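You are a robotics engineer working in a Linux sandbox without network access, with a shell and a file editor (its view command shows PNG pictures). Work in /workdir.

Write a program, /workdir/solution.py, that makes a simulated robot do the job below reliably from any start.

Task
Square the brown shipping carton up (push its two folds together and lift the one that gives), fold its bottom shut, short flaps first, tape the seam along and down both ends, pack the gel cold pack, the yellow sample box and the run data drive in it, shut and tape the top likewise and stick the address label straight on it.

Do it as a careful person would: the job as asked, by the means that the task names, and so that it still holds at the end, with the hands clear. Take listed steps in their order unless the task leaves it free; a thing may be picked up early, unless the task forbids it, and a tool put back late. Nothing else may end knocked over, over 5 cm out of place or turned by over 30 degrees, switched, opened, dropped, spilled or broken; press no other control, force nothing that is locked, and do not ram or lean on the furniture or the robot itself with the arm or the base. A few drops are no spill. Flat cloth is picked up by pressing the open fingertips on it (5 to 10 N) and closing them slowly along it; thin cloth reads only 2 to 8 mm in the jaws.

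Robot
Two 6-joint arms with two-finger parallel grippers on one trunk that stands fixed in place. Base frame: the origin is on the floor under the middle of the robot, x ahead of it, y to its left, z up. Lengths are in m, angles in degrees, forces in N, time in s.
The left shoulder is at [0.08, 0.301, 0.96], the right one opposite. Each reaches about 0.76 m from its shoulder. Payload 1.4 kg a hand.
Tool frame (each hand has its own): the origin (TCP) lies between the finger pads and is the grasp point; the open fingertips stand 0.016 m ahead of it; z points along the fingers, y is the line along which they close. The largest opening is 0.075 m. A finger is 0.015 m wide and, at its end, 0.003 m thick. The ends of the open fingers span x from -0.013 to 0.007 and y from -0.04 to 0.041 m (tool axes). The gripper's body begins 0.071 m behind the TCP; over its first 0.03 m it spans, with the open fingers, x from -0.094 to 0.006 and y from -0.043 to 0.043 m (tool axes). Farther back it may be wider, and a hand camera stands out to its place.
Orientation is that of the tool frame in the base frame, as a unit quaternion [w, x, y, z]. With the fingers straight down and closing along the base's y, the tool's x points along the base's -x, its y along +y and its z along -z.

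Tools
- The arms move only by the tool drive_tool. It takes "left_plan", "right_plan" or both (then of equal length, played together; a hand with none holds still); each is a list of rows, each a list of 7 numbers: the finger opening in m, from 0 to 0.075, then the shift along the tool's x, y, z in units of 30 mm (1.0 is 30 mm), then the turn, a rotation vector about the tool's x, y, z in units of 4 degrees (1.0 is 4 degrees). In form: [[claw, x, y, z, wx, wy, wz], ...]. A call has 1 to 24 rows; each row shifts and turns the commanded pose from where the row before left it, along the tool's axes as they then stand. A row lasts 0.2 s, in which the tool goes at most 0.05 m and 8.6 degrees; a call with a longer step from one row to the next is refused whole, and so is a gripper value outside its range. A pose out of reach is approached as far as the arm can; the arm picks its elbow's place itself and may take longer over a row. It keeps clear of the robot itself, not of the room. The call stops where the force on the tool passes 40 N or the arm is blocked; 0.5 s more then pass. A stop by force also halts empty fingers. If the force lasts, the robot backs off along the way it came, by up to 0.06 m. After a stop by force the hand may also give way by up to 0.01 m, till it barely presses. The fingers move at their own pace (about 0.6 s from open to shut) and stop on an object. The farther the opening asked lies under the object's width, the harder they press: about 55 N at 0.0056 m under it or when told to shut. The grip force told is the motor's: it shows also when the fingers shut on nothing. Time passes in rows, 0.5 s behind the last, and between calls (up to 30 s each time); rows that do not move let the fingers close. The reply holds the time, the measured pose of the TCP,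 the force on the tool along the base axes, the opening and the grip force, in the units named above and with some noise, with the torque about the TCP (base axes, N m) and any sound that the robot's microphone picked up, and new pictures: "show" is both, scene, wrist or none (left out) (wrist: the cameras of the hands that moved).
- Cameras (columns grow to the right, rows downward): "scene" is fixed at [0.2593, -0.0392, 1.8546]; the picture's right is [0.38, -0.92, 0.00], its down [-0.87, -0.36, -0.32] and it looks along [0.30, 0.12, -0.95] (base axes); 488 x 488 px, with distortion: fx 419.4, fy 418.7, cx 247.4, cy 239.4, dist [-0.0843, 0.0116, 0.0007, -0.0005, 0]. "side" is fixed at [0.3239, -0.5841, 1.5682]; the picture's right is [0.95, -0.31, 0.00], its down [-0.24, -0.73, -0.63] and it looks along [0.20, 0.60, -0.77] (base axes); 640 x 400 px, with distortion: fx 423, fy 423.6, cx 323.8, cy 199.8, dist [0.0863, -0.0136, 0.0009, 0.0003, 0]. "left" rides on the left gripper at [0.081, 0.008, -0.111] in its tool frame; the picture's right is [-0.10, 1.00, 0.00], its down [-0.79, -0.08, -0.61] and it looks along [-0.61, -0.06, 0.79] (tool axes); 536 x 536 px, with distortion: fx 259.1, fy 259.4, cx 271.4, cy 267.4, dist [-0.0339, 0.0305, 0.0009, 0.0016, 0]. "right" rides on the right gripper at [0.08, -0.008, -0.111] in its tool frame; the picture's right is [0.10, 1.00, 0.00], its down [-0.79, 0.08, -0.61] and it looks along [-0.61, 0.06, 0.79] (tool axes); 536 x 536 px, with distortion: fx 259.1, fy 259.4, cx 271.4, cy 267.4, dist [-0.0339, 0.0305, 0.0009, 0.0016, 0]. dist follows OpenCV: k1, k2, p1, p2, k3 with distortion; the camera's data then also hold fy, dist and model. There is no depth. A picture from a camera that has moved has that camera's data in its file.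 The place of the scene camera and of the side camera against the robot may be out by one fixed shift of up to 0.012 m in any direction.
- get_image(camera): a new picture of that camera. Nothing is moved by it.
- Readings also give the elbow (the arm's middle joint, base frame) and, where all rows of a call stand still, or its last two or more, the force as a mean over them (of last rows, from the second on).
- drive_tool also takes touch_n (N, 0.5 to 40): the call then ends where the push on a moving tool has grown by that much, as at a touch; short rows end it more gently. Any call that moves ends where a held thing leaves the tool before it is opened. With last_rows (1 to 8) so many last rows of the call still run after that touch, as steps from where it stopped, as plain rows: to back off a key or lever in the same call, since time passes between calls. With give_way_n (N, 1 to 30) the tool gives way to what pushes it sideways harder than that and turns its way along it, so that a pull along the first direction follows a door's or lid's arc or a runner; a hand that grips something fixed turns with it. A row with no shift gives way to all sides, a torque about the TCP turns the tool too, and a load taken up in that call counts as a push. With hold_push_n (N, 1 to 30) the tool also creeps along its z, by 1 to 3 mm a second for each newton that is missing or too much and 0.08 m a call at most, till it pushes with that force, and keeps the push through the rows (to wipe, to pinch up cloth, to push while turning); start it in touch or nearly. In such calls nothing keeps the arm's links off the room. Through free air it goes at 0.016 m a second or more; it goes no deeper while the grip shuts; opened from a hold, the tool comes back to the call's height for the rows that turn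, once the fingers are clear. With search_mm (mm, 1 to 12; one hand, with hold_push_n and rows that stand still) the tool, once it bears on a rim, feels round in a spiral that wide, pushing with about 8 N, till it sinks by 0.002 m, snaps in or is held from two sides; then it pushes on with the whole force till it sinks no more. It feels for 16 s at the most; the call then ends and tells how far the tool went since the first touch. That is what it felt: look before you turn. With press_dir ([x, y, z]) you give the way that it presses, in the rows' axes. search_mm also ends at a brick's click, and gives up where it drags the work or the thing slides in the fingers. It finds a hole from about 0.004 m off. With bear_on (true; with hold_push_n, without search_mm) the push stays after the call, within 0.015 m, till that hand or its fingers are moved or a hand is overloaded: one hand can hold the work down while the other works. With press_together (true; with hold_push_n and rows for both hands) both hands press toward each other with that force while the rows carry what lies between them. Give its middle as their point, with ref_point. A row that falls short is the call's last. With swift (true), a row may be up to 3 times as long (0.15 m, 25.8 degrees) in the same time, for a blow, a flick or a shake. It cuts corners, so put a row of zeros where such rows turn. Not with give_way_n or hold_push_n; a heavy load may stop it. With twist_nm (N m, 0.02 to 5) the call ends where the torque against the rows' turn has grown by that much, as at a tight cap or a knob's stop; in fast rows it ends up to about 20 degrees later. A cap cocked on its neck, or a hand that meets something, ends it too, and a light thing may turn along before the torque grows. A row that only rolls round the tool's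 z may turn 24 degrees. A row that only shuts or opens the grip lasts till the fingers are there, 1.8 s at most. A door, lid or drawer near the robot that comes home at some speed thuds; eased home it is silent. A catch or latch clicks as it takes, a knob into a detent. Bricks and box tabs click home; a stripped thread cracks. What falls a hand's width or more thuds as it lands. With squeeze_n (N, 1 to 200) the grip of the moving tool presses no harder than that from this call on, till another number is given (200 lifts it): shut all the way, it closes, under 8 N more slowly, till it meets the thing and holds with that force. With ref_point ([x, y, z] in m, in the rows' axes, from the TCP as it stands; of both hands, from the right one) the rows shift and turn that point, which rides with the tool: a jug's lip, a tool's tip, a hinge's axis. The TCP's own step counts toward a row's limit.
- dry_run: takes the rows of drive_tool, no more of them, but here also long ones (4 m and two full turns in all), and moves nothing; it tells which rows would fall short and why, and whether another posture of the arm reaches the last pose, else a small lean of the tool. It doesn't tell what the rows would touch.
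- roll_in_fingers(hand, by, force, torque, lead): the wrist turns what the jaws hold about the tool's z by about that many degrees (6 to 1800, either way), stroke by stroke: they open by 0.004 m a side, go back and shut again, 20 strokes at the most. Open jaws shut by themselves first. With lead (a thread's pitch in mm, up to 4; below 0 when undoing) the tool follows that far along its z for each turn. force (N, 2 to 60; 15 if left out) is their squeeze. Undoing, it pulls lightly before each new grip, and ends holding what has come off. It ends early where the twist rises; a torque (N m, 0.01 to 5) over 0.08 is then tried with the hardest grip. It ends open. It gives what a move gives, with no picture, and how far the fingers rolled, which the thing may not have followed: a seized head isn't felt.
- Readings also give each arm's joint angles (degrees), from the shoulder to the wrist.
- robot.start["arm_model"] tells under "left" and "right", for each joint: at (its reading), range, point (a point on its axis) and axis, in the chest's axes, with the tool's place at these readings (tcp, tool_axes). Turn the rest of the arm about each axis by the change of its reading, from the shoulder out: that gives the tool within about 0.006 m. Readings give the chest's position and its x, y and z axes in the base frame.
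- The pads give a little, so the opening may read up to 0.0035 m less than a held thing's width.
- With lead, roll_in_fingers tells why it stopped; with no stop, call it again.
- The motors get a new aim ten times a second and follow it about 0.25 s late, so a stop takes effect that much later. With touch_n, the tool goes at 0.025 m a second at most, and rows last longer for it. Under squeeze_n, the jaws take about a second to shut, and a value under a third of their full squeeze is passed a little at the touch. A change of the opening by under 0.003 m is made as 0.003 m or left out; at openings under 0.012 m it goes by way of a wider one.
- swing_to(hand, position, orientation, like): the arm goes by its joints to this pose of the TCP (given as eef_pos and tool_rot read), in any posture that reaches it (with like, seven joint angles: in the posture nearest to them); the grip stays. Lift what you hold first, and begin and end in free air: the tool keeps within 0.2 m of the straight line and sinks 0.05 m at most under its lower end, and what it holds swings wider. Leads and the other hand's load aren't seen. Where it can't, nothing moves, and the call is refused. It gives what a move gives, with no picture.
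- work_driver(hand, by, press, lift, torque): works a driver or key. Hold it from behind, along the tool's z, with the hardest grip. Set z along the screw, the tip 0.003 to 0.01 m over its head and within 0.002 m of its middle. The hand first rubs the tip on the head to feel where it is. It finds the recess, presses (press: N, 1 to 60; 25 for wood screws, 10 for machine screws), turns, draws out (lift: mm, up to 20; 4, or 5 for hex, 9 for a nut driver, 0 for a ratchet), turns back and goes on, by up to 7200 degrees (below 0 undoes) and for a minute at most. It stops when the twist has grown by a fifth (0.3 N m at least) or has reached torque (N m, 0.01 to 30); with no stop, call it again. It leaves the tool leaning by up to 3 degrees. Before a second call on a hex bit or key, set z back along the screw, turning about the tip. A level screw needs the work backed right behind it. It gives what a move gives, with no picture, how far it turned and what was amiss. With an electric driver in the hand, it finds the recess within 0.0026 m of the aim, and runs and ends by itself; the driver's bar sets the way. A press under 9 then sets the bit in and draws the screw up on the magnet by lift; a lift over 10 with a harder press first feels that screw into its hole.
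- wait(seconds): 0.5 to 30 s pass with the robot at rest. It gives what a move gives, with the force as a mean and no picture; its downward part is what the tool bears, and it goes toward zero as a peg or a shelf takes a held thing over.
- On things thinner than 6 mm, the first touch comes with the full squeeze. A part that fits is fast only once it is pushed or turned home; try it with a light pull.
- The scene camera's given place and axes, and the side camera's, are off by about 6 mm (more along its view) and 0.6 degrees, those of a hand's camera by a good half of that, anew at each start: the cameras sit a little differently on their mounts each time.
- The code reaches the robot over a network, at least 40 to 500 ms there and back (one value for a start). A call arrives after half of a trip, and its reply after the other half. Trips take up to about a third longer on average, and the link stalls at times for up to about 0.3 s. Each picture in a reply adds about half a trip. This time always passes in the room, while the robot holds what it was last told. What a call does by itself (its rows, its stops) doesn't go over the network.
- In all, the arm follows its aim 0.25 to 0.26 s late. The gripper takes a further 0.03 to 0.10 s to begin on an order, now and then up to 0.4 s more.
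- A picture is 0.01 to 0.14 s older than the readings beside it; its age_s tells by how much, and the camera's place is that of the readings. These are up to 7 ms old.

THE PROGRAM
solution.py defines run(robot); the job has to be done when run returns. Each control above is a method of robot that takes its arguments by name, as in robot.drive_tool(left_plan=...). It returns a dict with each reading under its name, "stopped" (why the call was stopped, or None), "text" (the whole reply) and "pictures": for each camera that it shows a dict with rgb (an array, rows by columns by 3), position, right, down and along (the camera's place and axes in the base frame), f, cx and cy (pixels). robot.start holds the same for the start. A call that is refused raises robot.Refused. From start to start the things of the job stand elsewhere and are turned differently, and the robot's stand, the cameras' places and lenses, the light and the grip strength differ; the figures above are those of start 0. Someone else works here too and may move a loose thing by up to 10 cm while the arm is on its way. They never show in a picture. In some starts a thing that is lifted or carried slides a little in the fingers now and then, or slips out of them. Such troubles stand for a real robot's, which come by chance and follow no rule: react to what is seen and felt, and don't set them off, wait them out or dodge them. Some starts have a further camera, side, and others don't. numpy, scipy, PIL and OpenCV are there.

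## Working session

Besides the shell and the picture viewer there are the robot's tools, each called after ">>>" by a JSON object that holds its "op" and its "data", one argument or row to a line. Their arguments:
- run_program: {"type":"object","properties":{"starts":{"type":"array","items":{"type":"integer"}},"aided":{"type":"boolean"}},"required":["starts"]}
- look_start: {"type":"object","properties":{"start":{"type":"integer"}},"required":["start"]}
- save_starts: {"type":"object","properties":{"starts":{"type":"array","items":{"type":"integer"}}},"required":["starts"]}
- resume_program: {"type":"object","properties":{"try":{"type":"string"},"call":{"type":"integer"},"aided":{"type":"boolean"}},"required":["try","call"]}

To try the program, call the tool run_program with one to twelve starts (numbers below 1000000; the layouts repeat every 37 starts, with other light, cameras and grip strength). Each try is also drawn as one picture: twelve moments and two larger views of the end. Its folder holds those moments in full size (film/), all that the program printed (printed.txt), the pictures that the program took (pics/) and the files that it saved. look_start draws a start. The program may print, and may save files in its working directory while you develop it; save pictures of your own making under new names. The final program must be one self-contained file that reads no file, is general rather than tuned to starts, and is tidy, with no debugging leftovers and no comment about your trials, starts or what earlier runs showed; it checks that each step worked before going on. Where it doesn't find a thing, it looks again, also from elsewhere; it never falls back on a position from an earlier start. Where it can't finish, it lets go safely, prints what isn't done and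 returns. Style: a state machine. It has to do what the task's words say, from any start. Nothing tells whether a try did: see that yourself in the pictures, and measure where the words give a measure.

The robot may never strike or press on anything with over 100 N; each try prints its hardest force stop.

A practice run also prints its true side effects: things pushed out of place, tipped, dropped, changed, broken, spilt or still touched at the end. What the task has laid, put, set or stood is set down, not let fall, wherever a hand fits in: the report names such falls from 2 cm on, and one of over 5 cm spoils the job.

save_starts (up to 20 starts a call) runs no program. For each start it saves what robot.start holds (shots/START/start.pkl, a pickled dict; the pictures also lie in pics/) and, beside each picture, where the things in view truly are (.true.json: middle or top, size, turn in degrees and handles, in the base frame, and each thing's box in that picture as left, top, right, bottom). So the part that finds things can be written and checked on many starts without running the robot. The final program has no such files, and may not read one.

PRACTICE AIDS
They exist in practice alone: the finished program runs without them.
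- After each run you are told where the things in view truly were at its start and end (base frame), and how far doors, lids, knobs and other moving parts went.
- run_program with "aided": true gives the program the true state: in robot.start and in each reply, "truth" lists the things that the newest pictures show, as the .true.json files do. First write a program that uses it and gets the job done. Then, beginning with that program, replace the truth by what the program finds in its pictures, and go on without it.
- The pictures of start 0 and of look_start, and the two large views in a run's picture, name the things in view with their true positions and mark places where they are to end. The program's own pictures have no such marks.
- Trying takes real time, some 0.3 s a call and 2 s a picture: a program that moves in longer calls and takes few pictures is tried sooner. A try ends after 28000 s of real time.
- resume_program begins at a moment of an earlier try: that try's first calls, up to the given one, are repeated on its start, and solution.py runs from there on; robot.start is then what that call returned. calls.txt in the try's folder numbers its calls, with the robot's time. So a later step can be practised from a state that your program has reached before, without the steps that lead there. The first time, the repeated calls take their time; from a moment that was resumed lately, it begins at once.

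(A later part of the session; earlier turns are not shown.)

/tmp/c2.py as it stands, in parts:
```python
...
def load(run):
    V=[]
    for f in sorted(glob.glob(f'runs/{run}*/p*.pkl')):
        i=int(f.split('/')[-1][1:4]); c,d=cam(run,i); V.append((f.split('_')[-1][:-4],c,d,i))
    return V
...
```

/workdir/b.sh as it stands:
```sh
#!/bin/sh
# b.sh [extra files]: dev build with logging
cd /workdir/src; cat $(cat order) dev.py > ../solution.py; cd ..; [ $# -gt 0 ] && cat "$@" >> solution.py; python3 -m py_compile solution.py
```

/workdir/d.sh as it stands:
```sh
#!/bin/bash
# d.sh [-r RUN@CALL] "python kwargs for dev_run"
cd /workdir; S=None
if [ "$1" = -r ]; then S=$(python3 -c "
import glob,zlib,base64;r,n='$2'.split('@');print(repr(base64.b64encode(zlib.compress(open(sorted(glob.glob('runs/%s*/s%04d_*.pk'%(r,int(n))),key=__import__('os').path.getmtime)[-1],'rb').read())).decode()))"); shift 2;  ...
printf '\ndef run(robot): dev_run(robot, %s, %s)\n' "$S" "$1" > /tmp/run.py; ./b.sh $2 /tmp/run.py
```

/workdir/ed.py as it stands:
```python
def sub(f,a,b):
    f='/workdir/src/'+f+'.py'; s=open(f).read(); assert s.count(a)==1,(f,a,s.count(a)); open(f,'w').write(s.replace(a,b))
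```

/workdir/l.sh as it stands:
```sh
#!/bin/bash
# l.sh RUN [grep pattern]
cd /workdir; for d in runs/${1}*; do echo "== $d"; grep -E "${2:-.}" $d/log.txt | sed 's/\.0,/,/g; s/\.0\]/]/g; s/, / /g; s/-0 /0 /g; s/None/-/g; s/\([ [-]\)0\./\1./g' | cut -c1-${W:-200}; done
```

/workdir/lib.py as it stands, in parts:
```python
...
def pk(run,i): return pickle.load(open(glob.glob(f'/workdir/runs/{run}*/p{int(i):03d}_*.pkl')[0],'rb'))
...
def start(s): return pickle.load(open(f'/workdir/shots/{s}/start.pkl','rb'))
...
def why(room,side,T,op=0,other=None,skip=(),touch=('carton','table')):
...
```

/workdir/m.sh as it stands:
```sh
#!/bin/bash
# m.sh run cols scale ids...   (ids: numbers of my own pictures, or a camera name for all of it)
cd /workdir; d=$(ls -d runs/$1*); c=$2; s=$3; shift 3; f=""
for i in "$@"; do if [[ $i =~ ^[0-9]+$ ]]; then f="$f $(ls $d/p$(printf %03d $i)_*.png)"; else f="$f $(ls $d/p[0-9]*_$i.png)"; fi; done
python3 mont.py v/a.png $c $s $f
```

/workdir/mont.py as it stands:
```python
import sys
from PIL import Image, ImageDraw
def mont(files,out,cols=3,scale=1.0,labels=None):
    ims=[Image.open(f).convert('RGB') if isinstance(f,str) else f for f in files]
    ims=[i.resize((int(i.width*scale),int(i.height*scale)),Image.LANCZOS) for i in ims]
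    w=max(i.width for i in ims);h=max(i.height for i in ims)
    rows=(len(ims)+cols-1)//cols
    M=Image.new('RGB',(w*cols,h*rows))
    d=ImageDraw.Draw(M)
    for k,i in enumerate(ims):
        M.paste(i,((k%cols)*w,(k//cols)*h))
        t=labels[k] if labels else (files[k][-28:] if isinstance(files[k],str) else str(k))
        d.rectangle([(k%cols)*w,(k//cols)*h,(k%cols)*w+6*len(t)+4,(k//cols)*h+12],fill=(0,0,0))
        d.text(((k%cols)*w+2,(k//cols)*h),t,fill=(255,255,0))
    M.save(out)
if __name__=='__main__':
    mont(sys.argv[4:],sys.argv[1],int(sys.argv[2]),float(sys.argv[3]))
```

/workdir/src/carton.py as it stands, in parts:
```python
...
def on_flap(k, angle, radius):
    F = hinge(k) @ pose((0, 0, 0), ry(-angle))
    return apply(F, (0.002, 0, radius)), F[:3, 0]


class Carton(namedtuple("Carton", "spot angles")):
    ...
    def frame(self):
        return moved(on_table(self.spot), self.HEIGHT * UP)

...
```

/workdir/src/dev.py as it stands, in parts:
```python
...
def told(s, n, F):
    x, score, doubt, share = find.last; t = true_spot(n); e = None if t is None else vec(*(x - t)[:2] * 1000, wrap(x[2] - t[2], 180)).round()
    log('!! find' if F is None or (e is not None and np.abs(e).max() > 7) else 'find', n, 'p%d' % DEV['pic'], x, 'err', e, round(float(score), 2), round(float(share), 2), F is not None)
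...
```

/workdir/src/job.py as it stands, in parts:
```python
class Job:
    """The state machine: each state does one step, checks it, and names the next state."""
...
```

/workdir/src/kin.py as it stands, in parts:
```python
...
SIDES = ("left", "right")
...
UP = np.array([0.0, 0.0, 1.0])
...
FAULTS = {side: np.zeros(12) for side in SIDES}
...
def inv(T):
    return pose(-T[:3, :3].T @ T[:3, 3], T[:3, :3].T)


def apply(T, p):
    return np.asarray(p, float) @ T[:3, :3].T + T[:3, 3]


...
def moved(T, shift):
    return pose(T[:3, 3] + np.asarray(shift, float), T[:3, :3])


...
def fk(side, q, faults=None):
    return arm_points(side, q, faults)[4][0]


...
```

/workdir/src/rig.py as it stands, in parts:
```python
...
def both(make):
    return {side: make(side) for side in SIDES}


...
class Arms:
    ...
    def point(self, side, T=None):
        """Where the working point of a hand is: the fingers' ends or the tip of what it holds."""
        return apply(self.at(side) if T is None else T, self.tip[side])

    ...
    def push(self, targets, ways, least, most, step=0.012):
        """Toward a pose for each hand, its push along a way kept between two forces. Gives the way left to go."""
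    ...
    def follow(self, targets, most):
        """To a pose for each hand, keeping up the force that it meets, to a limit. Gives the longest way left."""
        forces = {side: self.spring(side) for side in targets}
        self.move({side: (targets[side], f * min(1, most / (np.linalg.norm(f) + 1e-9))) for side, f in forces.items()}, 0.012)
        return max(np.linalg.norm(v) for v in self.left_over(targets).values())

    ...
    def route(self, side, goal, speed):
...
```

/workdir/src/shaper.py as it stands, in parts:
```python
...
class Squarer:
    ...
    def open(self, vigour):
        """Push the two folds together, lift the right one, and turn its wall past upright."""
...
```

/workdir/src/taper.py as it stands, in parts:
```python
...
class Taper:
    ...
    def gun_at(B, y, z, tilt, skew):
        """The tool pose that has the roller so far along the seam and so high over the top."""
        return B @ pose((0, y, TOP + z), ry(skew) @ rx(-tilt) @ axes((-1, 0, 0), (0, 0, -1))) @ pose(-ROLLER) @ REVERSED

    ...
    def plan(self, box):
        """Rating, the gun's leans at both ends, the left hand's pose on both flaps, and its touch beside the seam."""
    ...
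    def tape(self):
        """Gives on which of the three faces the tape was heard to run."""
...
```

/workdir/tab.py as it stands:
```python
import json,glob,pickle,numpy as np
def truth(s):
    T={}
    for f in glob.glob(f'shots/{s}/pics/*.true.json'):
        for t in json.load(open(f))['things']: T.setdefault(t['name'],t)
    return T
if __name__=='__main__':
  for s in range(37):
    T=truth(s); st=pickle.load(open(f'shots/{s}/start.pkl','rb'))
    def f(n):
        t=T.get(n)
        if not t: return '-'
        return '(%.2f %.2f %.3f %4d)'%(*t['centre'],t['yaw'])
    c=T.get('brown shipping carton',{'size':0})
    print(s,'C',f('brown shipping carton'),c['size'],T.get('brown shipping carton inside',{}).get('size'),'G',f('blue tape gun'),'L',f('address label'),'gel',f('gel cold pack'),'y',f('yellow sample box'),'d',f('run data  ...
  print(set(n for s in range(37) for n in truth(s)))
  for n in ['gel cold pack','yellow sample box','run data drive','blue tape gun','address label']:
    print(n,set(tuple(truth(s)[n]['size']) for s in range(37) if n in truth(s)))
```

>>> {"op": "resume_program", "data": {
  "try": "054_start3",
  "call": 46,
  "aided": true
}}

```text
start 3: the program ran to its end; ended at 334 s after 166 calls; force stops 0; side effects: none; picture: runs/056_start3/film.png
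truly, at the start (base frame, m): brown shipping carton middle [0.489, 0.168, 0.742], turned -91.0 degrees; gel cold pack middle [0.426, 0.609, 0.757], turned -134.0 degrees; brown shipping carton inside top [0.444, 0.168, 0.828], turned -91.0 degrees; yellow sample box middle [0.485, 0.538, 0.765], turned -137.0 degrees; run data drive middle [0.544, 0.467, 0.754], turned -141.0 degrees; address label middle [0.391, -0.358, 0.821], turned -88.0 degrees; brown shipping carton back bottom flap middle [0.392, -0.001, 0.752], turned to 0.0 degrees (shut 90.0, open 0.0); brown shipping carton right bottom flap middle [0.396, -0.036, 0.745], turned to -0.0 degrees (shut 90.0, open 0.0); brown shipping carton front bottom flap middle [0.395, 0.169, 0.742], turned to 0.0 degrees (shut 90.0, open 0.0); brown shipping carton back wall middle [0.486, -0.002, 0.752], turned to 178.0 degrees (shut 90.0, open 0.0); brown shipping carton left bottom flap middle [0.399, 0.204, 0.749], turned to 0.0 degrees (shut 90.0, open 0.0); blue tape gun middle [0.43, -0.203, 0.774], turned 12.0 degrees; brown shipping carton left wall middle [0.489, 0.203, 0.749], turned to 2.0 degrees (shut 90.0, open 0.0); brown shipping carton back top flap middle [0.58, -0.004, 0.752], turned to 0.0 degrees (shut 90.0, open 0.0); outgoing goods board middle [0.485, 0.538, 0.742], turned -140.0 degrees; brown shipping carton front top flap middle [0.583, 0.166, 0.742], turned to 0.0 degrees (shut 90.0, open 0.0)
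truly, at the end (base frame, m): brown shipping carton middle [0.35, 0.059, 0.876], turned -85.0 degrees; gel cold pack middle [0.426, 0.609, 0.757], turned -134.0 degrees; brown shipping carton inside top [0.436, 0.066, 0.921], turned -85.0 degrees; yellow sample box middle [0.485, 0.538, 0.765], turned -137.0 degrees; run data drive middle [0.544, 0.467, 0.754], turned -141.0 degrees; address label middle [0.391, -0.358, 0.821], turned -88.0 degrees; brown shipping carton front bottom flap middle [0.349, 0.059, 0.97], turned to -0.4 degrees (shut 90.0, open 0.0); brown shipping carton right bottom flap middle [0.445, -0.016, 0.933], turned to 76.6 degrees (shut 90.0, open 0.0); brown shipping carton left bottom flap middle [0.428, 0.142, 0.929], turned to 82.5 degrees (shut 90.0, open 0.0); brown shipping carton right wall middle [0.447, -0.058, 0.876], turned to 87.7 degrees (shut 90.0, open 0.0); brown shipping carton left wall middle [0.426, 0.185, 0.876], turned to 87.7 degrees (shut 90.0, open 0.0); brown shipping carton back bottom flap middle [0.524, 0.067, 0.97], turned to -1.4 degrees (shut 90.0, open 0.0); brown shipping carton right top flap middle [0.447, -0.057, 0.787], turned to 1.2 degrees (shut 90.0, open 0.0); brown shipping carton left top flap middle [0.426, 0.185, 0.787], turned to -0.0 degrees (shut 90.0, open 0.0); blue tape gun middle [0.43, -0.205, 0.774], turned 11.0 degrees; brown shipping carton front top flap middle [0.35, 0.059, 0.783], turned to 0.6 degrees (shut 90.0, open 0.0)
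truly, parts that move: brown shipping carton back bottom flap turns from 90 (shut) to 0 (open) degrees: 0 at the start, -1.8 to 0 on the way, -1.4 at the end; brown shipping carton right bottom flap turns from 90 (shut) to 0 (open) degrees: -0 at the start, -0 to 133.4 on the way, 76.6 at the end; brown shipping carton front bottom flap turns from 90 (shut) to 0 (open) degrees: 0 at the start, -1 to 1.3 on the way, -0.4 at the end; brown shipping carton back wall turns from 90 (shut) to 0 (open) degrees: 178 at the start, 45 to 178 on the way, 92.3 at the end; brown shipping carton left bottom flap turns from 90 (shut) to 0 (open) degrees: 0 at the start, 0 to 150 on the way, 82.5 at the end; brown shipping carton left wall turns from 90 (shut) to 0 (open) degrees: 2 at the start, 2 to 135 on the way, 87.7 at the end; brown shipping carton back top flap turns from 90 (shut) to 0 (open) degrees: 0 at the start, 0 to 11 on the way, 1 at the end; brown shipping carton front top flap turns from 90 (shut) to 0 (open) degrees: 0 at the start, -9.1 to 1.3 on the way, 0.6 at the end
```

```bash
cd /workdir && ./l.sh 056 | head -90
```

```text
== runs/056_start3
STATE square #46 sim 97 real 0 cpu 0
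flat to [.489 .171 -.806] [.49 .21 0] .857
rating move the flat carton 1.0
glance carton p26 .822 .838
SEE p30 Tube [.491 .208 -.314] [4] .91 | front [.49 .207 -1] wall 2
glance carton p34 .861 .873
   (9 0) l [-3 129 0] [1 -9 -9] r [-1 -279 0] [1 7 -2]
   (18 .003) l [-5 126 -0] [1 -17 -8] r [-1 -275 4] [0 15 0]
   (25 .006) l [-4 123 1] [1 -23 -8] r [0 -272 8] [0 22 0]
   (25 .014) l [-5 123 -0] [1 -22 -8] r [0 -271 18] [0 22 1]
   (22 .024) l [-5 125 -0] [1 -20 -8] r [2 -271 32] [0 20 -0]
   (18 .04) l [-3 127 1] [1 -17 -8] r [3 -268 48] [0 16 0]
   (13 .06) l [-3 129 0] [1 -12 -8] r [4 -261 72] [0 11 0]
   (9 .09) l [-3 130 1] [1 -9 -8] r [2 -244 101] [0 6 -1]
   (5 .12) l [-3 132 1] [1 -6 -8] r [3 -230 125] [0 4 -1]
   (55 70 85 100) l [3 -2 2] [0 -4 -0] r [-1 -226 157] [0 1 0] p35 front [.493 .083 -2] wall 95
   (110 122) l [7 -23 3] [0 -8 -3] r [5 -204 138] [0 4 -1] p36 in [.455 .08 .851 -1] tilt 10 wall 114
SEE p40 Tube [.492 .046 -1.32] [46] .93 | front [.492 .05 -2] wall 46
STATE square #86 sim 157 real 118 cpu 2
rating square the carton .717
glance carton p44 .883 .913
   bent l [-121 -6 2] [0 1 -10] r [0 -23 102] [3 6 -10] p45 front [.492 .05 -2] wall 135 t [- 0 1 0]
SEE p49 Tube [.494 .051 -1.574] [91] .9 | front [.492 .05 -2] wall 91
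STATE square #106 sim 204 real 186 cpu 4
STATE stand_up #106 sim 204 real 186 cpu 4
station [.49 .05 0] 1.0
rating move the carton 1.0
glance carton p53 .863 .885
   conveyed l [-34 124 207] [0 -5 0] r [-27 -125 210] [0 5 2] p54 in [.457 .05 .961 -2] tilt 94 wall 91 t [0 0 1 0]
   landed l [-32 124 166] [0 -6 0] r [-27 -125 166] [0 5 1] p55 in [.457 .05 .921 -2] tilt 90 wall 91 t [0 0 1 0]
SEE p59 Inverted [.46 .052 -1.884] [1 2 0 -1] .85 | in [.457 .05 .921 -2] tilt 90 wall -
STATE short_flaps #124 sim 229 real 229 cpu 4
station [.46 .05 0] 1.0
rating fold the flaps .926
glance carton p63 .844 .866
   10 l [-1 123 106] [0 -2 -2] r [3 -118 101] [1 3 -1]
   22 l [1 115 97] [0 -4 -2] r [9 -107 105] [1 5 -2]
   33 l [-1 100 93] [0 -5 -2] r [8 -91 104] [0 5 -2]
   45 l [-3 82 89] [0 -5 -1] r [1 -78 95] [-1 5 -1]
   56 l [-4 63 89] [0 1 1] r [-1 -70 90] [1 1 -1]
   68 l [4 62 80] [0 0 -0] r [2 -62 79] [0 0 -1]
   79 l [0 62 66] [0 0 -1] r [0 -62 61] [0 1 -1]
   91 l [2 64 54] [0 -2 -3] r [-1 -58 51] [0 0 -0]
   102 l [4 64 47] [0 -2 -5] r [0 -63 40] [0 0 -0]
   114 l [6 65 41] [3 -3 -19] r [2 -65 33] [0 0 -0]
   folded l [7 67 41] [6 0 -22] r [0 -73 23] [0 0 0] p64 in [.439 -.003 .921 2] tilt 90 wall 85 b [32 28 0 0] t [0 2 - 2]
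reached 111.252
SEE p68 Inverted [.437 -.019 5.435] [0 64 3 62] .65 | in [.435 -.004 .921 4] tilt 90 wall 85 b [16 28 0 0] t [- 2 0 -]
STATE short_flaps #156 sim 267 real 300 cpu 5
station [.44 .01 5] .84
rating fold the flaps 1.0
glance carton p72 .815 .862
   72 l [3 61 72] [-1 2 7] r [2 -62 70] [-1 -1 3]
   83 l [4 59 66] [-1 0 5] r [-3 -61 59] [0 -1 2]
   94 l [5 58 58] [0 -1 2] r [0 -63 55] [0 1 0]
   105 l [4 58 48] [0 -2 -2] r [2 -67 43] [1 2 -5]
   116 l [11 62 39] [0 -1 -8] r [9 -68 41] [4 3 -18]
   folded l [13 64 35] [-5 5 -7] r [14 -70 39] [4 1 -19] p73 in [.446 .038 .92 1] tilt 90 wall 93 b [71 32 1 -2] t [- 1 -9 11]
reached 105.254
SEE p77 Inverted [.435 .065 5.388] [0 60 1 30] .81 | in [.433 .067 .921 5] tilt 90 wall 89 b [43 28 1 -2] t [0 - 1 -]
STATE short_flaps #186 sim 302 real 365 cpu 6
station [.44 .07 5] .903
rating fold the flaps .902
glance carton p81 .872 .891
   42 l [-2 92 88] [0 0 0] r [8 -83 101] [0 0 -1]
   54 l [-2 85 82] [0 -1 -0] r [8 -73 94] [0 1 -2]
   66 l [-1 73 74] [0 -2 -1] r [9 -65 85] [-1 1 -2]
   77 l [1 62 67] [0 -3 -2] r [8 -59 73] [-1 1 -3]
   89 l [2 55 54] [0 -2 -3] r [8 -55 61] [-1 0 -4]
   101 l [1 55 41] [0 -2 -3] r [3 -56 44] [-1 0 -4]
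   113 l [1 57 30] [0 0 -3] r [2 -60 33] [0 -2 -3]
   124 l [2 64 19] [0 1 -2] r [4 -68 27] [0 -2 -4]
   136 l [4 72 10] [-1 2 -2] r [4 -77 14] [0 -4 -2]
   148 l [-5 89 4] [0 2 -1] r [7 -87 14] [-1 -5 -1]
   folded l [-5 89 4] [0 2 -1] r [7 -87 14] [-1 -5 -1] p82 in [.436 .066 .921 5] tilt 90 wall 87 b [150 133 0 -1] t [0 1 1 -]
reached 143.014
SEE p86 Inverted [.439 .061 4.616] [0 82 2 88] .85 | in [.436 .066 .921 5] tilt 90 wall - b [82 77 0 -1] t [0 1 1 -]
STATE long_flaps #212 sim 332 real 409 cpu 7
END long_flaps #212 real 409
```

```bash
cd /workdir && cat crop.py | head -20; export OMP_NUM_THREADS=1; python3 crop.py 056 3 110 2.4 61 64 70 73 79 82; cat > /tmp/a.py <<'E'
exec(open('/workdir/lib.py').read())
for i in (61,64,70,73,79,82):
    d=pk('056',i); FAULTS.update(d['faults'])
    print(i,*[(k,'z',fk(k,np.delete(d['r'][k+'_joint angles'],2))[:3,2].round(2).tolist(),'x',fk(k,np.delete(d['r'][k+'_joint angles'],2))[:3,0].round(2).tolist()) for k in SIDES])
E
python3 /tmp/a.py
```

```text
import sys,glob,pickle,numpy as np,cv2
# crop.py RUN cols half scale ids... : crops round the carton
run,cols,half,sc=sys.argv[1],int(sys.argv[2]),int(sys.argv[3]),float(sys.argv[4]); out=[]
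exec(open('/workdir/src/kin.py').read()); exec(open('/workdir/src/cam.py').read())
for i in sys.argv[5:]:
    f=glob.glob(f'/workdir/runs/{run}_*/p{int(i):03d}_*.png')[0]; d=pickle.load(open(f[:-3]+'pkl','rb')); im=cv2.imread(f)
    p=np.array(d['T']['inside']['top']); p[2]=0.9; v=p-d['position']; z=v@d['along']
    u=int(d['cx']+d['f']*(v@d['right'])/z); w=int(d['cy']+d['f']*(v@d['down'])/z)
    im=cv2.copyMakeBorder(im,half,half,half,half,0)[w:w+2*half,u:u+2*half]; im=cv2.resize(im,None,fx=sc,fy=sc,interpolation=cv2.INTER_CUBIC)
    cv2.putText(im,str(i),(3,14),0,.5,(0,255,255)); out.append(im)
while len(out)%cols: out.append(out[0]*0)
cv2.imwrite('/workdir/v/a.png',np.vstack([np.hstack(out[i:i+cols]) for i in range(0,len(out),cols)]))
61 ('left', 'z', [0.12, -0.86, -0.5], 'x', [-0.39, 0.42, -0.82]) ('right', 'z', [0.25, 0.95, -0.17], 'x', [-0.05, -0.16, -0.99])
64 ('left', 'z', [0.17, -0.25, -0.95], 'x', [-0.38, 0.87, -0.3]) ('right', 'z', [0.22, 0.51, -0.83], 'x', [-0.06, -0.84, -0.53])
70 ('left', 'z', [0.32, -0.78, -0.53], 'x', [-0.66, 0.22, -0.72]) ('right', 'z', [0.13, 0.58, -0.81], 'x', [-0.36, -0.73, -0.58])
73 ('left', 'z', [0.32, -0.52, -0.79], 'x', [-0.62, 0.52, -0.59]) ('right', 'z', [0.23, 0.26, -0.94], 'x', [-0.34, -0.88, -0.33])
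79 ('left', 'z', [0.25, -0.57, -0.78], 'x', [-0.22, 0.75, -0.62]) ('right', 'z', [0.25, 0.9, -0.36], 'x', [-0.84, 0.02, -0.54])
82 ('left', 'z', [0.17, 0.0, -0.98], 'x', [-0.25, 0.97, -0.04]) ('right', 'z', [0.29, 0.52, -0.8], 'x', [-0.82, -0.29, -0.49])
```

View /workdir/v/a.png

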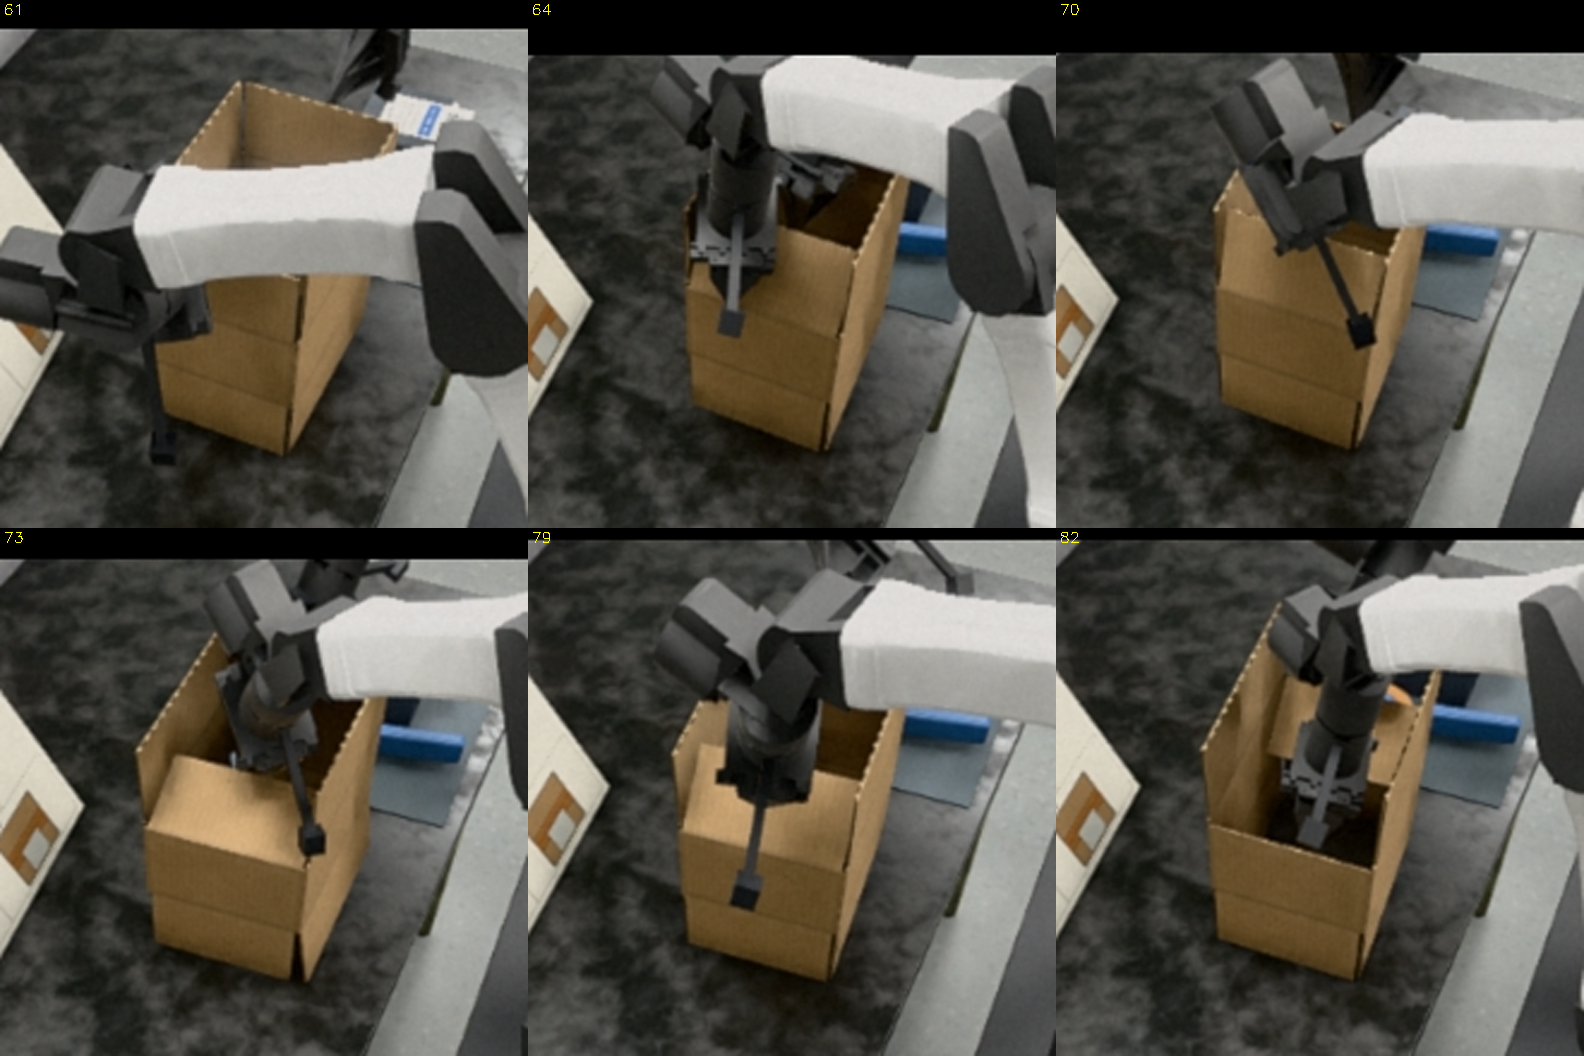

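```bash
cd /workdir && python3 - <<'E'
from ed import sub
sub('shaper','''            if not any(arms.follow(hands(angle), 16) < within for within in (0.011, 0.011, 0.014, 0.02)):
''','''            ways = both(lambda side: -box.frame[:3, :3] @ on_flap(walls[side], angle, 0)[1])
            if not any(max(arms.push(hands(angle), ways, 1, 16).values()) < within for within in (0.008, 0.008, 0.012, 0.018)):
''')
E
./d.sh -r 056@124 "stop=('turn_over',), peek=('short_flaps','long_flaps','tape')"
```

```text
(no output)
```

>>> {"op": "resume_program", "data": {
  "try": "056_start3",
  "call": 124,
  "aided": true
}}

```text
start 3: the program ran to its end; ended at 659 s after 302 calls; force stops 1, the hardest at 40 N; side effects: none; picture: runs/057_start3/film.png
truly, at the start (base frame, m): brown shipping carton middle [0.489, 0.168, 0.742], turned -91.0 degrees; gel cold pack middle [0.426, 0.609, 0.757], turned -134.0 degrees; brown shipping carton inside top [0.444, 0.168, 0.828], turned -91.0 degrees; yellow sample box middle [0.485, 0.538, 0.765], turned -137.0 degrees; run data drive middle [0.544, 0.467, 0.754], turned -141.0 degrees; address label middle [0.391, -0.358, 0.821], turned -88.0 degrees; brown shipping carton back bottom flap middle [0.392, -0.001, 0.752], turned to 0.0 degrees (shut 90.0, open 0.0); brown shipping carton right bottom flap middle [0.396, -0.036, 0.745], turned to -0.0 degrees (shut 90.0, open 0.0); brown shipping carton front bottom flap middle [0.395, 0.169, 0.742], turned to 0.0 degrees (shut 90.0, open 0.0); brown shipping carton back wall middle [0.486, -0.002, 0.752], turned to 178.0 degrees (shut 90.0, open 0.0); brown shipping carton left bottom flap middle [0.399, 0.204, 0.749], turned to 0.0 degrees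 (shut 90.0, open 0.0); blue tape gun middle [0.43, -0.203, 0.774], turned 12.0 degrees; brown shipping carton left wall middle [0.489, 0.203, 0.749], turned to 2.0 degrees (shut 90.0, open 0.0); brown shipping carton back top flap middle [0.58, -0.004, 0.752], turned to 0.0 degrees (shut 90.0, open 0.0); outgoing goods board middle [0.485, 0.538, 0.742], turned -140.0 degrees; brown shipping carton front top flap middle [0.583, 0.166, 0.742], turned to 0.0 degrees (shut 90.0, open 0.0)
truly, at the end (base frame, m): brown shipping carton middle [0.316, 0.163, 0.742], turned -25.0 degrees; gel cold pack middle [0.426, 0.609, 0.757], turned -134.0 degrees; yellow sample box middle [0.485, 0.538, 0.765], turned -137.0 degrees; run data drive middle [0.544, 0.467, 0.754], turned -141.0 degrees; address label middle [0.391, -0.358, 0.821], turned -88.0 degrees; brown shipping carton back wall middle [0.316, 0.162, 0.915], turned to 90.1 degrees (shut 90.0, open 0.0); brown shipping carton back bottom flap middle [0.281, 0.088, 0.886], turned to 43.2 degrees (shut 90.0, open 0.0); brown shipping carton back top flap middle [0.356, 0.247, 0.915], turned to 1.1 degrees (shut 90.0, open 0.0); brown shipping carton left bottom flap middle [0.224, 0.152, 0.829], turned to 86.8 degrees (shut 90.0, open 0.0); brown shipping carton left wall middle [0.206, 0.215, 0.829], turned to 89.9 degrees (shut 90.0, open 0.0); brown shipping carton left top flap middle [0.245, 0.296, 0.829], turned to 1.1 degrees (shut 90.0, open 0.0); brown shipping carton right bottom flap middle [0.366, 0.084, 0.829], turned to 86.8 degrees (shut 90.0, open 0.0); brown shipping carton front bottom flap middle [0.281, 0.088, 0.771], turned to 42.7 degrees (shut 90.0, open 0.0); brown shipping carton right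 top flap middle [0.464, 0.192, 0.828], turned to 1.5 degrees (shut 90.0, open 0.0); label feeder middle [0.417, -0.357, 0.782], turned -88.0 degrees; brown shipping carton front top flap middle [0.356, 0.247, 0.742], turned to 0.9 degrees (shut 90.0, open 0.0)
truly, parts that move: brown shipping carton back bottom flap turns from 90 (shut) to 0 (open) degrees: 0 at the start, -0.9 to 90.3 on the way, 43.2 at the end; brown shipping carton right bottom flap turns from 90 (shut) to 0 (open) degrees: -0 at the start, -0 to 143.6 on the way, 86.8 at the end; brown shipping carton front bottom flap turns from 90 (shut) to 0 (open) degrees: 0 at the start, -0.1 to 90.3 on the way, 42.7 at the end; brown shipping carton back wall turns from 90 (shut) to 0 (open) degrees: 178 at the start, 45 to 178 on the way, 90.1 at the end; brown shipping carton left bottom flap turns from 90 (shut) to 0 (open) degrees: 0 at the start, 0 to 146.4 on the way, 86.8 at the end; brown shipping carton left wall turns from 90 (shut) to 0 (open) degrees: 2 at the start, 2 to 135 on the way, 89.9 at the end; brown shipping carton back top flap turns from 90 (shut) to 0 (open) degrees: 0 at the start, -0.6 to 8.9 on the way, 1.1 at the end; brown shipping carton front top flap turns from 90 (shut) to 0 (open) degrees: 0 at the start, -5.1 to 6.7 on the way, 0.9 at the end
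```

```bash
cd /workdir && ./l.sh 057 | head -120
```

```text
== runs/057_start3
STATE short_flaps #124 sim 231 real 0 cpu 0
station [.46 .05 0] 1.0
rating fold the flaps .926
glance carton p63 .844 .866
   10 l [-1 122 102] [0 -2 -1] r [1 -118 102] [1 3 -0]
   22 l [-1 115 94] [0 -5 -2] r [5 -107 104] [1 6 -2]
   33 l [-2 104 87] [0 -6 -3] r [2 -93 100] [0 7 -3]
   45 l [-3 91 81] [0 -6 -4] r [2 -82 89] [0 5 -4]
   56 l [-2 85 74] [0 -6 -5] r [2 -75 78] [0 4 -5]
   68 l [-3 81 68] [0 -5 -6] r [2 -71 70] [0 4 -6]
   79 l [-4 77 57] [0 -4 -6] r [-3 -65 52] [-1 1 -4]
   91 l [-3 77 49] [0 -3 -7] r [-2 -60 48] [0 0 -4]
   102 l [-3 78 41] [0 -1 -7] r [0 -64 40] [0 0 -3]
   114 l [-3 81 32] [0 0 -7] r [0 -69 31] [0 -1 -3]
   125 l [-5 79 16] [0 2 -3] r [2 -76 26] [0 -1 -4]
   137 l [-3 81 9] [0 2 -1] r [2 -83 16] [0 -2 -2]
   148 l [-3 84 7] [0 3 -1] r [3 -87 12] [0 -2 -2]
   folded l [-3 84 7] [0 3 -1] r [3 -87 12] [0 -2 -2] p64 in [.457 .051 .921 -2] tilt 90 wall 88 b [146 138 0 -1] t [0 0 2 -]
reached 140.702
SEE p68 Inverted [.461 .046 -2.045] [1 81 1 84] .82 | in [.458 .051 .921 -2] tilt 90 wall - b [82 76 0 -1] t [0 0 2 -]
STATE long_flaps #150 sim 259 real 48 cpu 1
station [.41 .04 60] .824
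rating move the carton .789
glance carton p72 .832 .842
   conveyed l [-162 45 27] [3 -2 2] r [63 -65 32] [-6 3 1] p73 in [.404 .035 .935 61] tilt 85 wall 88 b [82 76 0 -1] t [0 0 2 -]
   landed l [-162 43 10] [6 -3 -2] r [64 -64 16] [-5 3 1] p74 in [.405 .036 .921 62] tilt 90 wall 88 b [82 76 0 -1] t [0 0 1 -]
SEE p78 Inverted [.411 .037 61.025] [2 80 -2 82] .86 | in [.405 .036 .921 62] tilt 90 wall 88 b [82 76 0 -1] t [0 - 1 -]
rating fold the flaps 1.0
glance carton p82 .908 .912
   10 l [85 0 108] [-2 0 -1] r [-83 8 112] [4 0 0]
   21 l [85 -4 105] [-12 -1 -5] r [-72 9 103] [13 0 -3]
   33 l [85 -1 95] [-14 0 -7] r [-78 12 55] [17 0 -4]
   folded l [88 6 95] [-14 -2 -12] r [-75 12 49] [18 1 -8] p83 in [.413 .05 .922 62] tilt 90 wall 91 b [83 77 1 15] t [0 0 -2 1]
reached 52.342
SEE p87 Inverted [.414 .04 61.012] [5 79 2 82] .92 | in [.413 .039 .921 61] tilt 90 wall 91 b [82 76 1 3] t [0 - 1 1]
STATE short_flaps #199 sim 332 real 167 cpu 5
station [.39 .1 35] .508
rating move the carton 1.0
glance carton p91 .857 .87
   conveyed l [103 163 24] [-3 -5 0] r [-14 -62 36] [5 5 -0] p92 in [.388 .102 .936 33] tilt 89 wall 90 b [82 76 1 3] t [0 0 1 -]
   landed l [107 161 10] [-4 -7 -4] r [-14 -62 18] [4 5 0] p93 in [.389 .103 .921 32] tilt 90 wall 89 b [82 76 1 3] t [0 0 1 -]
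SEE p97 Inverted [.392 .102 32.467] [5 77 3 83] .86 | in [.389 .104 .921 33] tilt 90 wall 89 b [82 76 1 3] t [0 - 1 1]
rating fold the flaps .527
glance carton p101 .803 .834
   88 l [-3 60 50] [0 1 1] r [1 -60 55] [1 0 -2]
   100 l [-3 61 40] [0 1 1] r [1 -61 41] [0 0 -2]
   112 l [-2 65 31] [0 1 0] r [2 -67 32] [0 -1 -2]
   124 l [-1 70 24] [0 1 -0] r [3 -73 25] [0 -1 -2]
   136 l [1 75 17] [0 1 -0] r [3 -80 17] [0 -2 -2]
   148 l [1 83 10] [0 2 -0] r [4 -88 9] [-1 -2 -1]
   folded l [1 83 10] [0 2 -0] r [4 -88 9] [-1 -2 -1] p102 in [.389 .104 .921 33] tilt 90 wall 89 b [140 144 1 2] t [0 0 - 1]
reached 140.424
SEE p106 Inverted [.392 .103 31.758] [5 82 0 87] .81 | in [.389 .104 .921 33] tilt 90 wall 89 b [82 83 1 2] t [0 - 1 1]
STATE long_flaps #238 sim 391 real 263 cpu 11
station [.38 .02 54] .883
rating move the carton 1.0
glance carton p110 .861 .878
   conveyed l [-96 55 27] [0 -4 3] r [-4 -177 33] [-1 5 2] p111 in [.374 .021 .935 55] tilt 88 wall 88 b [82 83 1 2] t [0 0 1 -]
   landed l [-97 53 13] [2 -5 0] r [-2 -178 16] [-2 5 1] p112 in [.377 .02 .921 56] tilt 90 wall 88 b [82 83 1 2] t [0 0 1 -]
SEE p116 Inverted [.379 .016 55.74] [4 81 3 91] .79 | in [.376 .02 .921 56] tilt 90 wall 88 b [82 83 1 2] t [0 - 1 1]
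rating fold the flaps 1.0
glance carton p120 .908 .92
   14 l [82 0 104] [-3 0 -1] r [-75 7 114] [3 0 -1]
   25 l [76 -4 100] [-8 1 -2] r [-63 12 110] [3 -1 -1]
   36 l [74 -4 96] [-13 0 -8] r [-63 18 81] [12 -2 -6]
   47 l [58 5 88] [-9 3 -4] r [-51 20 73] [6 -3 -7]
   57 l [50 3 77] [-7 0 -5] r [-47 19 70] [6 -2 -7]
   68 l [48 3 70] [-6 0 -5] r [-43 19 62] [5 -2 -7]
   79 l [44 3 61] [-5 -1 -6] r [-39 18 53] [4 -2 -8]
   90 l [43 3 55] [-3 -2 -8] r [-37 18 51] [4 -2 -9]
   folded l [43 3 55] [-3 -2 -8] r [-37 18 51] [4 -2 -9] p121 in [.383 .031 .921 55] tilt 90 wall 90 b [90 90 90 90] t [0 - -5 2]
reached 91.697
SEE p125 Inverted [.385 .027 54.891] [48 81 49 93] .83 | in [.382 .027 .921 55] tilt 90 wall 90 b [87 87 48 48]
STATE turn_gun #285 sim 455 real 416 cpu 15
park [.544 -.29 -90.072] 1.0 .129
find tape gun p128 [.342 -.24 12.566] err [0 -1 1] .74 .74 True
rating take the tape gun 1.0
glance tape gun p131 .699 .717
gun width .022
STATE take_gun #304 sim 485 real 482 cpu 17
find tape gun p134 [.544 -.29 -90.097] err [-1 -1 1] .84 .95 True
rating take the tape gun 1.0
glance tape gun p137 .596 .608
gun width .022
STATE tape #316 sim 503 real 517 cpu 17
rating tape the carton .81
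glance carton p141 .739 .876
!! again the carton has been moved
STATE tape #321 sim 508 real 537 cpu 17
rating tape the carton .81
glance carton p145 .738 .875
   .07 l [-2 80 127] [0 0 1] r [-1 -160 -6] [0 0 1]
   .05 l [-1 81 111] [0 0 -1] r [-1 -160 -6] [0 0 1]
   .035 l [-1 81 92] [0 0 -1] r [-1 -160 -6] [0 0 1]
   .02 l [-2 82 78] [0 0 -2] r [-1 -160 -6] [0 0 1]
   .005 l [-2 82 67] [-1 -1 -6] r [-1 -160 -6] [0 0 1]
   -.006 l [-2 81 58] [-1 -2 -10] r [-1 -160 -6] [0 0 1] p146 in [.358 .014 .921 61] tilt 90 wall 90 b [90 90 88 78] t [0 - - 1]
   -.006 l [-2 81 56] [-1 -3 -13] r [-1 -160 -6] [0 0 1] p147 in [.358 .014 .921 61] tilt 90 wall 90 b [90 90 89 83] t [0 - - 1]
   -.006 l [-2 81 54] [-1 -3 -14] r [-1 -160 -6] [0 0 1] p148 in [.358 .014 .921 61] tilt 90 wall 90 b [90 90 90 86] t [0 - - 1]
   roll [ -.136  -.058 -30.   ] 0 l [-2 81 54] [-1 -3 -14] r [-12 -121 -0] [0 1 0] p149 in [.358 .014 .921 61] tilt 90 wall 90 b [90 90 90 86] t [0 - - 1]
   roll [ -.136  -.058 -30.   ] 0 l [-2 81 54] [-1 -3 -14] r [1 -120 -1] [0 5 -1] p150 in [.358 .014 .921 61] tilt 90 wall 90 b [90 90 90 87] t [0 - - 1]
   roll [ -.136  -.035 -30.   ] 1 l [-2 81 54] [-1 -3 -14] r [1 -120 19] [0 5 -0] p151 in [.358 .014 .921 61] tilt 90 wall 90 b [90 90 90 87] t [0 - - 1]
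   roll [-1.36e-01 -1.20e-02 -3.00e+01] 2 l [-2 81 54] [-1 -3 -14] r [2 -120 42] [-1 5 0] p152 in [.358 .014 .921 61] tilt 90 wall 90 b [90 90 90 87] t [0 - - 1]
   roll [-1.36e-01 -1.20e-02 -3.00e+01] 2 l [-2 81 54] [-1 -3 -14] r [2 -120 43] [-1 5 -0] p153 in [.358 .014 .921 61] tilt 90 wall 90 b [90 90 90 87] t [0 - - 1]
   skip [-1.18e-01  1.70e-02 -3.00e+01  .00e+00] l [-2 81 54] [-1 -3 -14] r [2 -118 69] [-1 0 1] p154 in [.358 .014 .921 61] tilt 90 wall 90 b [90 90 90 87] t [0 - - 1]
   roll [-1.18e-01  1.20e-02 -3.00e+01] 0 l [-2 81 54] [-1 -3 -14] r [-6 -124 35] [-1 0 1] p155 in [.358 .014 .921 61] tilt 90 wall 90 b [90 90 90 87] t [0 - - 1]
  >>#354 ['heard: snap']
   roll [-1.18e-01  1.20e-02 -3.00e+01] 1 l [-2 81 54] [-1 -3 -14] r [-7 -124 4] [-1 0 1] p156 in [.358 .014 .921 61] tilt 90 wall 90 b [90 90 90 87] t [0 - - 1]
   roll [-9.0e-02  1.2e-02 -3.0e+01] 1 l [-2 81 54] [-1 -3 -14] r [0 -122 -24] [-1 2 -0] p157 in [.358 .014 .921 61] tilt 90 wall 90 b [90 90 90 87] t [0 - - 1]
   roll [-6.0e-02  1.2e-02 -3.0e+01] 1 l [-2 81 54] [-1 -3 -14] r [6 -121 -51] [0 4 -0] p158 in [.358 .014 .921 61] tilt 90 wall 90 b [90 90 90 87] t [0 - - 1]
   roll [-6.0e-02  1.2e-02 -3.0e+01] 1 l [-2 81 54] [-1 -3 -14] r [6 -119 -80] [-1 4 1] p159 in [.358 .014 .921 61] tilt 90 wall 90 b [90 90 90 87] t [0 - - 1]
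   roll [-6.0e-02  1.2e-02 -3.0e+01] 0 l [62 -19 56] [0 0 -9] r [-9 -68 -104] [-2 0 1] p160 in [.31 .039 .921 60] tilt 90 wall 90 b [87 88 53 46] t [- 2 - 0]
   roll [-6.0e-02  1.2e-02 -3.0e+01] 0 l [62 -19 56] [0 0 -9] r [-6 -67 -126] [-2 0 0] p161 in [.31 .039 .921 60] tilt 90 wall 90 b [87 88 53 46] t [- 2 - 0]
   roll [-3.0e-02  1.2e-02 -1.6e+01] 0 l [62 -19 56] [0 0 -9] r [7 -57 -125] [-1 2 -4] p162 in [.31 .039 .921 60] tilt 90 wall 90 b [88 88 52 46] t [- 8 - 0]
   roll [-1.0e-03  1.2e-02 -2.0e+00] 0 l [67 -9 13] [-1 0 -1] r [2 -65 -119] [5 4 -9] p163 in [.304 .043 .924 59] tilt 89 wall 90 b [88 88 55 46] t [- 2 1 -1]
   roll [ .029  .012 12.   ] 0 l [71 -9 7] [-2 0 0] r [31 -85 -39] [8 4 -12] p164 in [.278 .065 .955 61] tilt 91 wall 90 b [89 89 76 46] t [- 2 1 1]
   roll [5.9e-02 1.2e-02 2.6e+01] 0 l [69 -9 7] [-1 1 1] r [53 30 57] [6 0 -13] p165 in [.193 .117 .987 85] tilt 90 wall 92 b [89 89 52 46] t [0 10 1 1]
   roll [8.8e-02 1.2e-02 4.0e+01] 0 l [69 -9 7] [-1 1 1] r [10 56 100] [1 2 -7] p166 in [.163 .128 .986 96] tilt 94 wall 88 b [89 89 44 46] t [0 12 1 1]
   roll [1.18e-01 1.20e-02 5.40e+01] 0 l [69 -9 7] [-1 1 1] r [-6 80 141] [2 4 -7] p167 in [.141 .13 .984 102] tilt 94 wall 88 b [- 89 44 46] t [0 12 1 1]
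```

```bash
cd /workdir
export OMP_NUM_THREADS=1; cat > /tmp/a.py <<'E'
exec(open('/workdir/lib.py').read())
for i in range(124,142):
    d=pk('057',i); t=d['T']['inside']; print(i,d['n'],d['fresh']['inside'],t['top'],t['yaw'])
E
python3 /tmp/a.py; ./l.sh 057 'stopped|heard' | tail -5;  ./m.sh 057 2 1.1 138 139
```

```text
124 284 284 [0.382, 0.027, 0.921] -35.0
125 285 285 [0.382, 0.027, 0.921] -35.0
126 287 287 [0.382, 0.027, 0.921] -35.0
127 288 288 [0.382, 0.027, 0.921] -35.0
128 289 289 [0.382, 0.027, 0.921] -35.0
129 291 291 [0.382, 0.027, 0.921] -35.0
130 292 292 [0.382, 0.027, 0.921] -35.0
131 293 293 [0.382, 0.027, 0.921] -35.0
132 306 306 [0.382, 0.027, 0.921] -35.0
133 307 307 [0.382, 0.027, 0.921] -35.0
134 308 308 [0.382, 0.027, 0.921] -35.0
135 310 310 [0.382, 0.027, 0.921] -35.0
136 311 311 [0.382, 0.027, 0.921] -35.0
137 312 312 [0.382, 0.027, 0.921] -35.0
138 318 317 [0.367, 0.027, 0.921] -32.0
139 319 317 [0.367, 0.027, 0.921] -32.0
140 320 320 [0.367, 0.027, 0.921] -32.0
141 321 321 [0.367, 0.027, 0.921] -32.0
== runs/057_start3
  >>#354 ['heard: snap']
  >>#402 ['the left upper arm leant on something up to 21 N' 'stopped in row 6 (right hand): the force on the tool passed its limit at 40 N (the readings are from after the stop); the commanded pose i
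!! again an arm was stopped on its way
```

View /workdir/v/a.png

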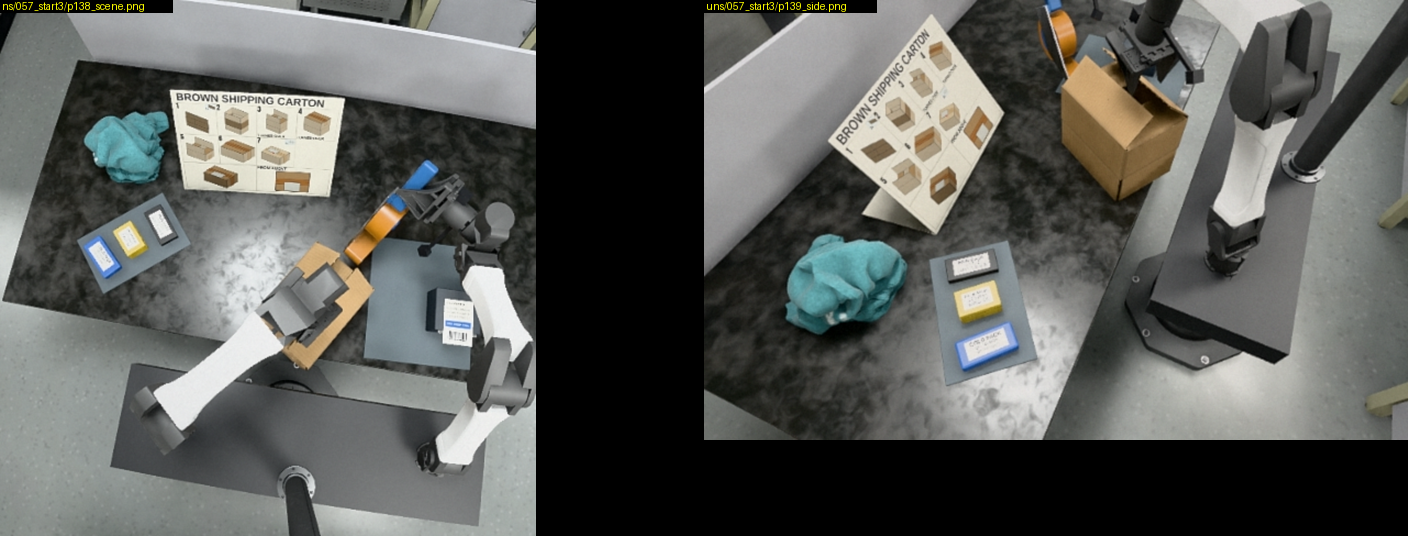

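```bash
cd /workdir && export OMP_NUM_THREADS=1; cat >> lib.py <<'E'
def job_at(run,n,pic=None):
    """Job restored from a snapshot, readings of a picture (else the told joints)"""
    class R: start=start(0)
    job=Job(R); d,f,_=pickle.load(open(sorted(glob.glob(f'/workdir/runs/{run}*/s{n:04d}_*.pk'),key=os.path.getmtime)[-1],'rb')); FAULTS.update(f)
    P=dict(job=job,bench=job.bench,arms=job.arms,room=job.bench.room,eyes=job.bench.eyes,**{k:v for k,v in vars(job).items() if k in('gun','packer','labeller','taper')})
    for m,o in P.items():
        for k,v in d.get(m,{}).items(): setattr(o,k,globals()[v[1]](*v[2]) if isinstance(v,tuple) and len(v)==3 and isinstance(v[0],str) else v)
    a=job.arms; a.reply=pk(run,pic)['r'] if pic else {**a.reply,**{k+'_joint angles':np.insert(a.told[k],2,0) for k in SIDES},**{k+'_grip_width':a.claw[k] for k in SIDES}}
    return job
E
cat > /tmp/a.py <<'E'
exec(open('/workdir/lib.py').read())
for i in (144,145): d=pk('057',i); t=d['T']['inside']; print(i,t['top'],t['yaw'])
j=job_at('057',316); a=j.arms; t=j.taper; box=j.bench.carton
v,(f,l),clamp,_=t.plan(box); a.claw['left']=.07
for k,T in (('left',moved(clamp,.09*UP)),('right',t.gun_at(box.frame,-t.WALL-.025,t.DOWN,*f))):
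    Q=a.route(k,T,1); print(k,len(Q))
    for q in Q[-7:]: print(why(a.room,k,fk(k,q),.07,touch=()),apply(inv(box.frame),a.point(k,fk(k,q))))
E
python3 /tmp/a.py
```

```text
144 [0.367, 0.027, 0.921] -32.0
145 [0.367, 0.027, 0.921] -32.0
left 11
(array([ 32.,  12.,  84.,  62.,  70., -37.]), 26, [(0.024, 'carton 5', 'tip'), (0.025, 'carton 1', 'tip')]) [0.024 0.039 0.122]
(array([ 34.,  11.,  83.,  64.,  73., -30.]), 24, [(0.023, 'carton 5', 'tip'), (0.026, 'carton 1', 'tip')]) [0.02  0.047 0.125]
(array([ 36.,  11.,  82.,  65.,  77., -23.]), 23, [(0.025, 'carton 5', 'tip'), (0.027, 'carton 1', 'tip')]) [0.016 0.055 0.128]
(array([ 37.,  11.,  82.,  67.,  80., -15.]), 21, [(0.027, 'carton 5', 'tip'), (0.028, 'carton 1', 'tip')]) [0.011 0.062 0.132]
(array([39., 11., 81., 69., 84., -8.]), 19, [(0.031, 'carton 1', 'tip'), (0.031, 'carton 5', 'tip')]) [0.007 0.069 0.136]
(array([41., 11., 80., 71., 87., -1.]), 17, [(0.034, 'carton 1', 'tip'), (0.035, 'carton 5', 'tip')]) [0.004 0.075 0.141]
(array([42., 10., 79., 73., 91.,  7.]), 15, [(0.038, 'carton 1', 'tip'), (0.04, 'carton 5', 'tip')]) [-0.     0.08   0.145]
right 23
(array([  2.,  36.,  67.,  15.,  59., -19.]), 51, [(0.088, 'tool board 0', 'load'), (0.093, 'table', 'load')]) [-0.106 -0.31  -0.027]
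(array([  2.,  37.,  70.,   8.,  56., -12.]), 54, [(0.084, 'tool board 0', 'load'), (0.089, 'table', 'load')]) [-0.075 -0.292 -0.031]
(array([ 2., 38., 72., -0., 52., -4.]), 50, [(0.085, 'tool board 0', 'load'), (0.09, 'table', 'load')]) [-0.048 -0.271 -0.031]
(array([ 2., 38., 75., -8., 49.,  4.]), 47, [(0.088, 'tool board 0', 'load'), (0.093, 'table', 'load')]) [-0.025 -0.247 -0.028]
(array([  2.,  39.,  78., -16.,  45.,  12.]), 43, [(0.084, 'carton 6', 'load'), (0.097, 'tool board 0', 'load')]) [-0.009 -0.221 -0.022]
(array([  2.,  40.,  81., -24.,  41.,  20.]), 39, [(0.056, 'carton 6', 'load'), (0.075, 'carton 7', 'load')]) [-0.001 -0.192 -0.014]
(array([  2.,  41.,  85., -33.,  37.,  29.]), 35, [(0.026, 'carton 6', 'load'), (0.047, 'carton 7', 'load')]) [-0.    -0.161 -0.005]
```

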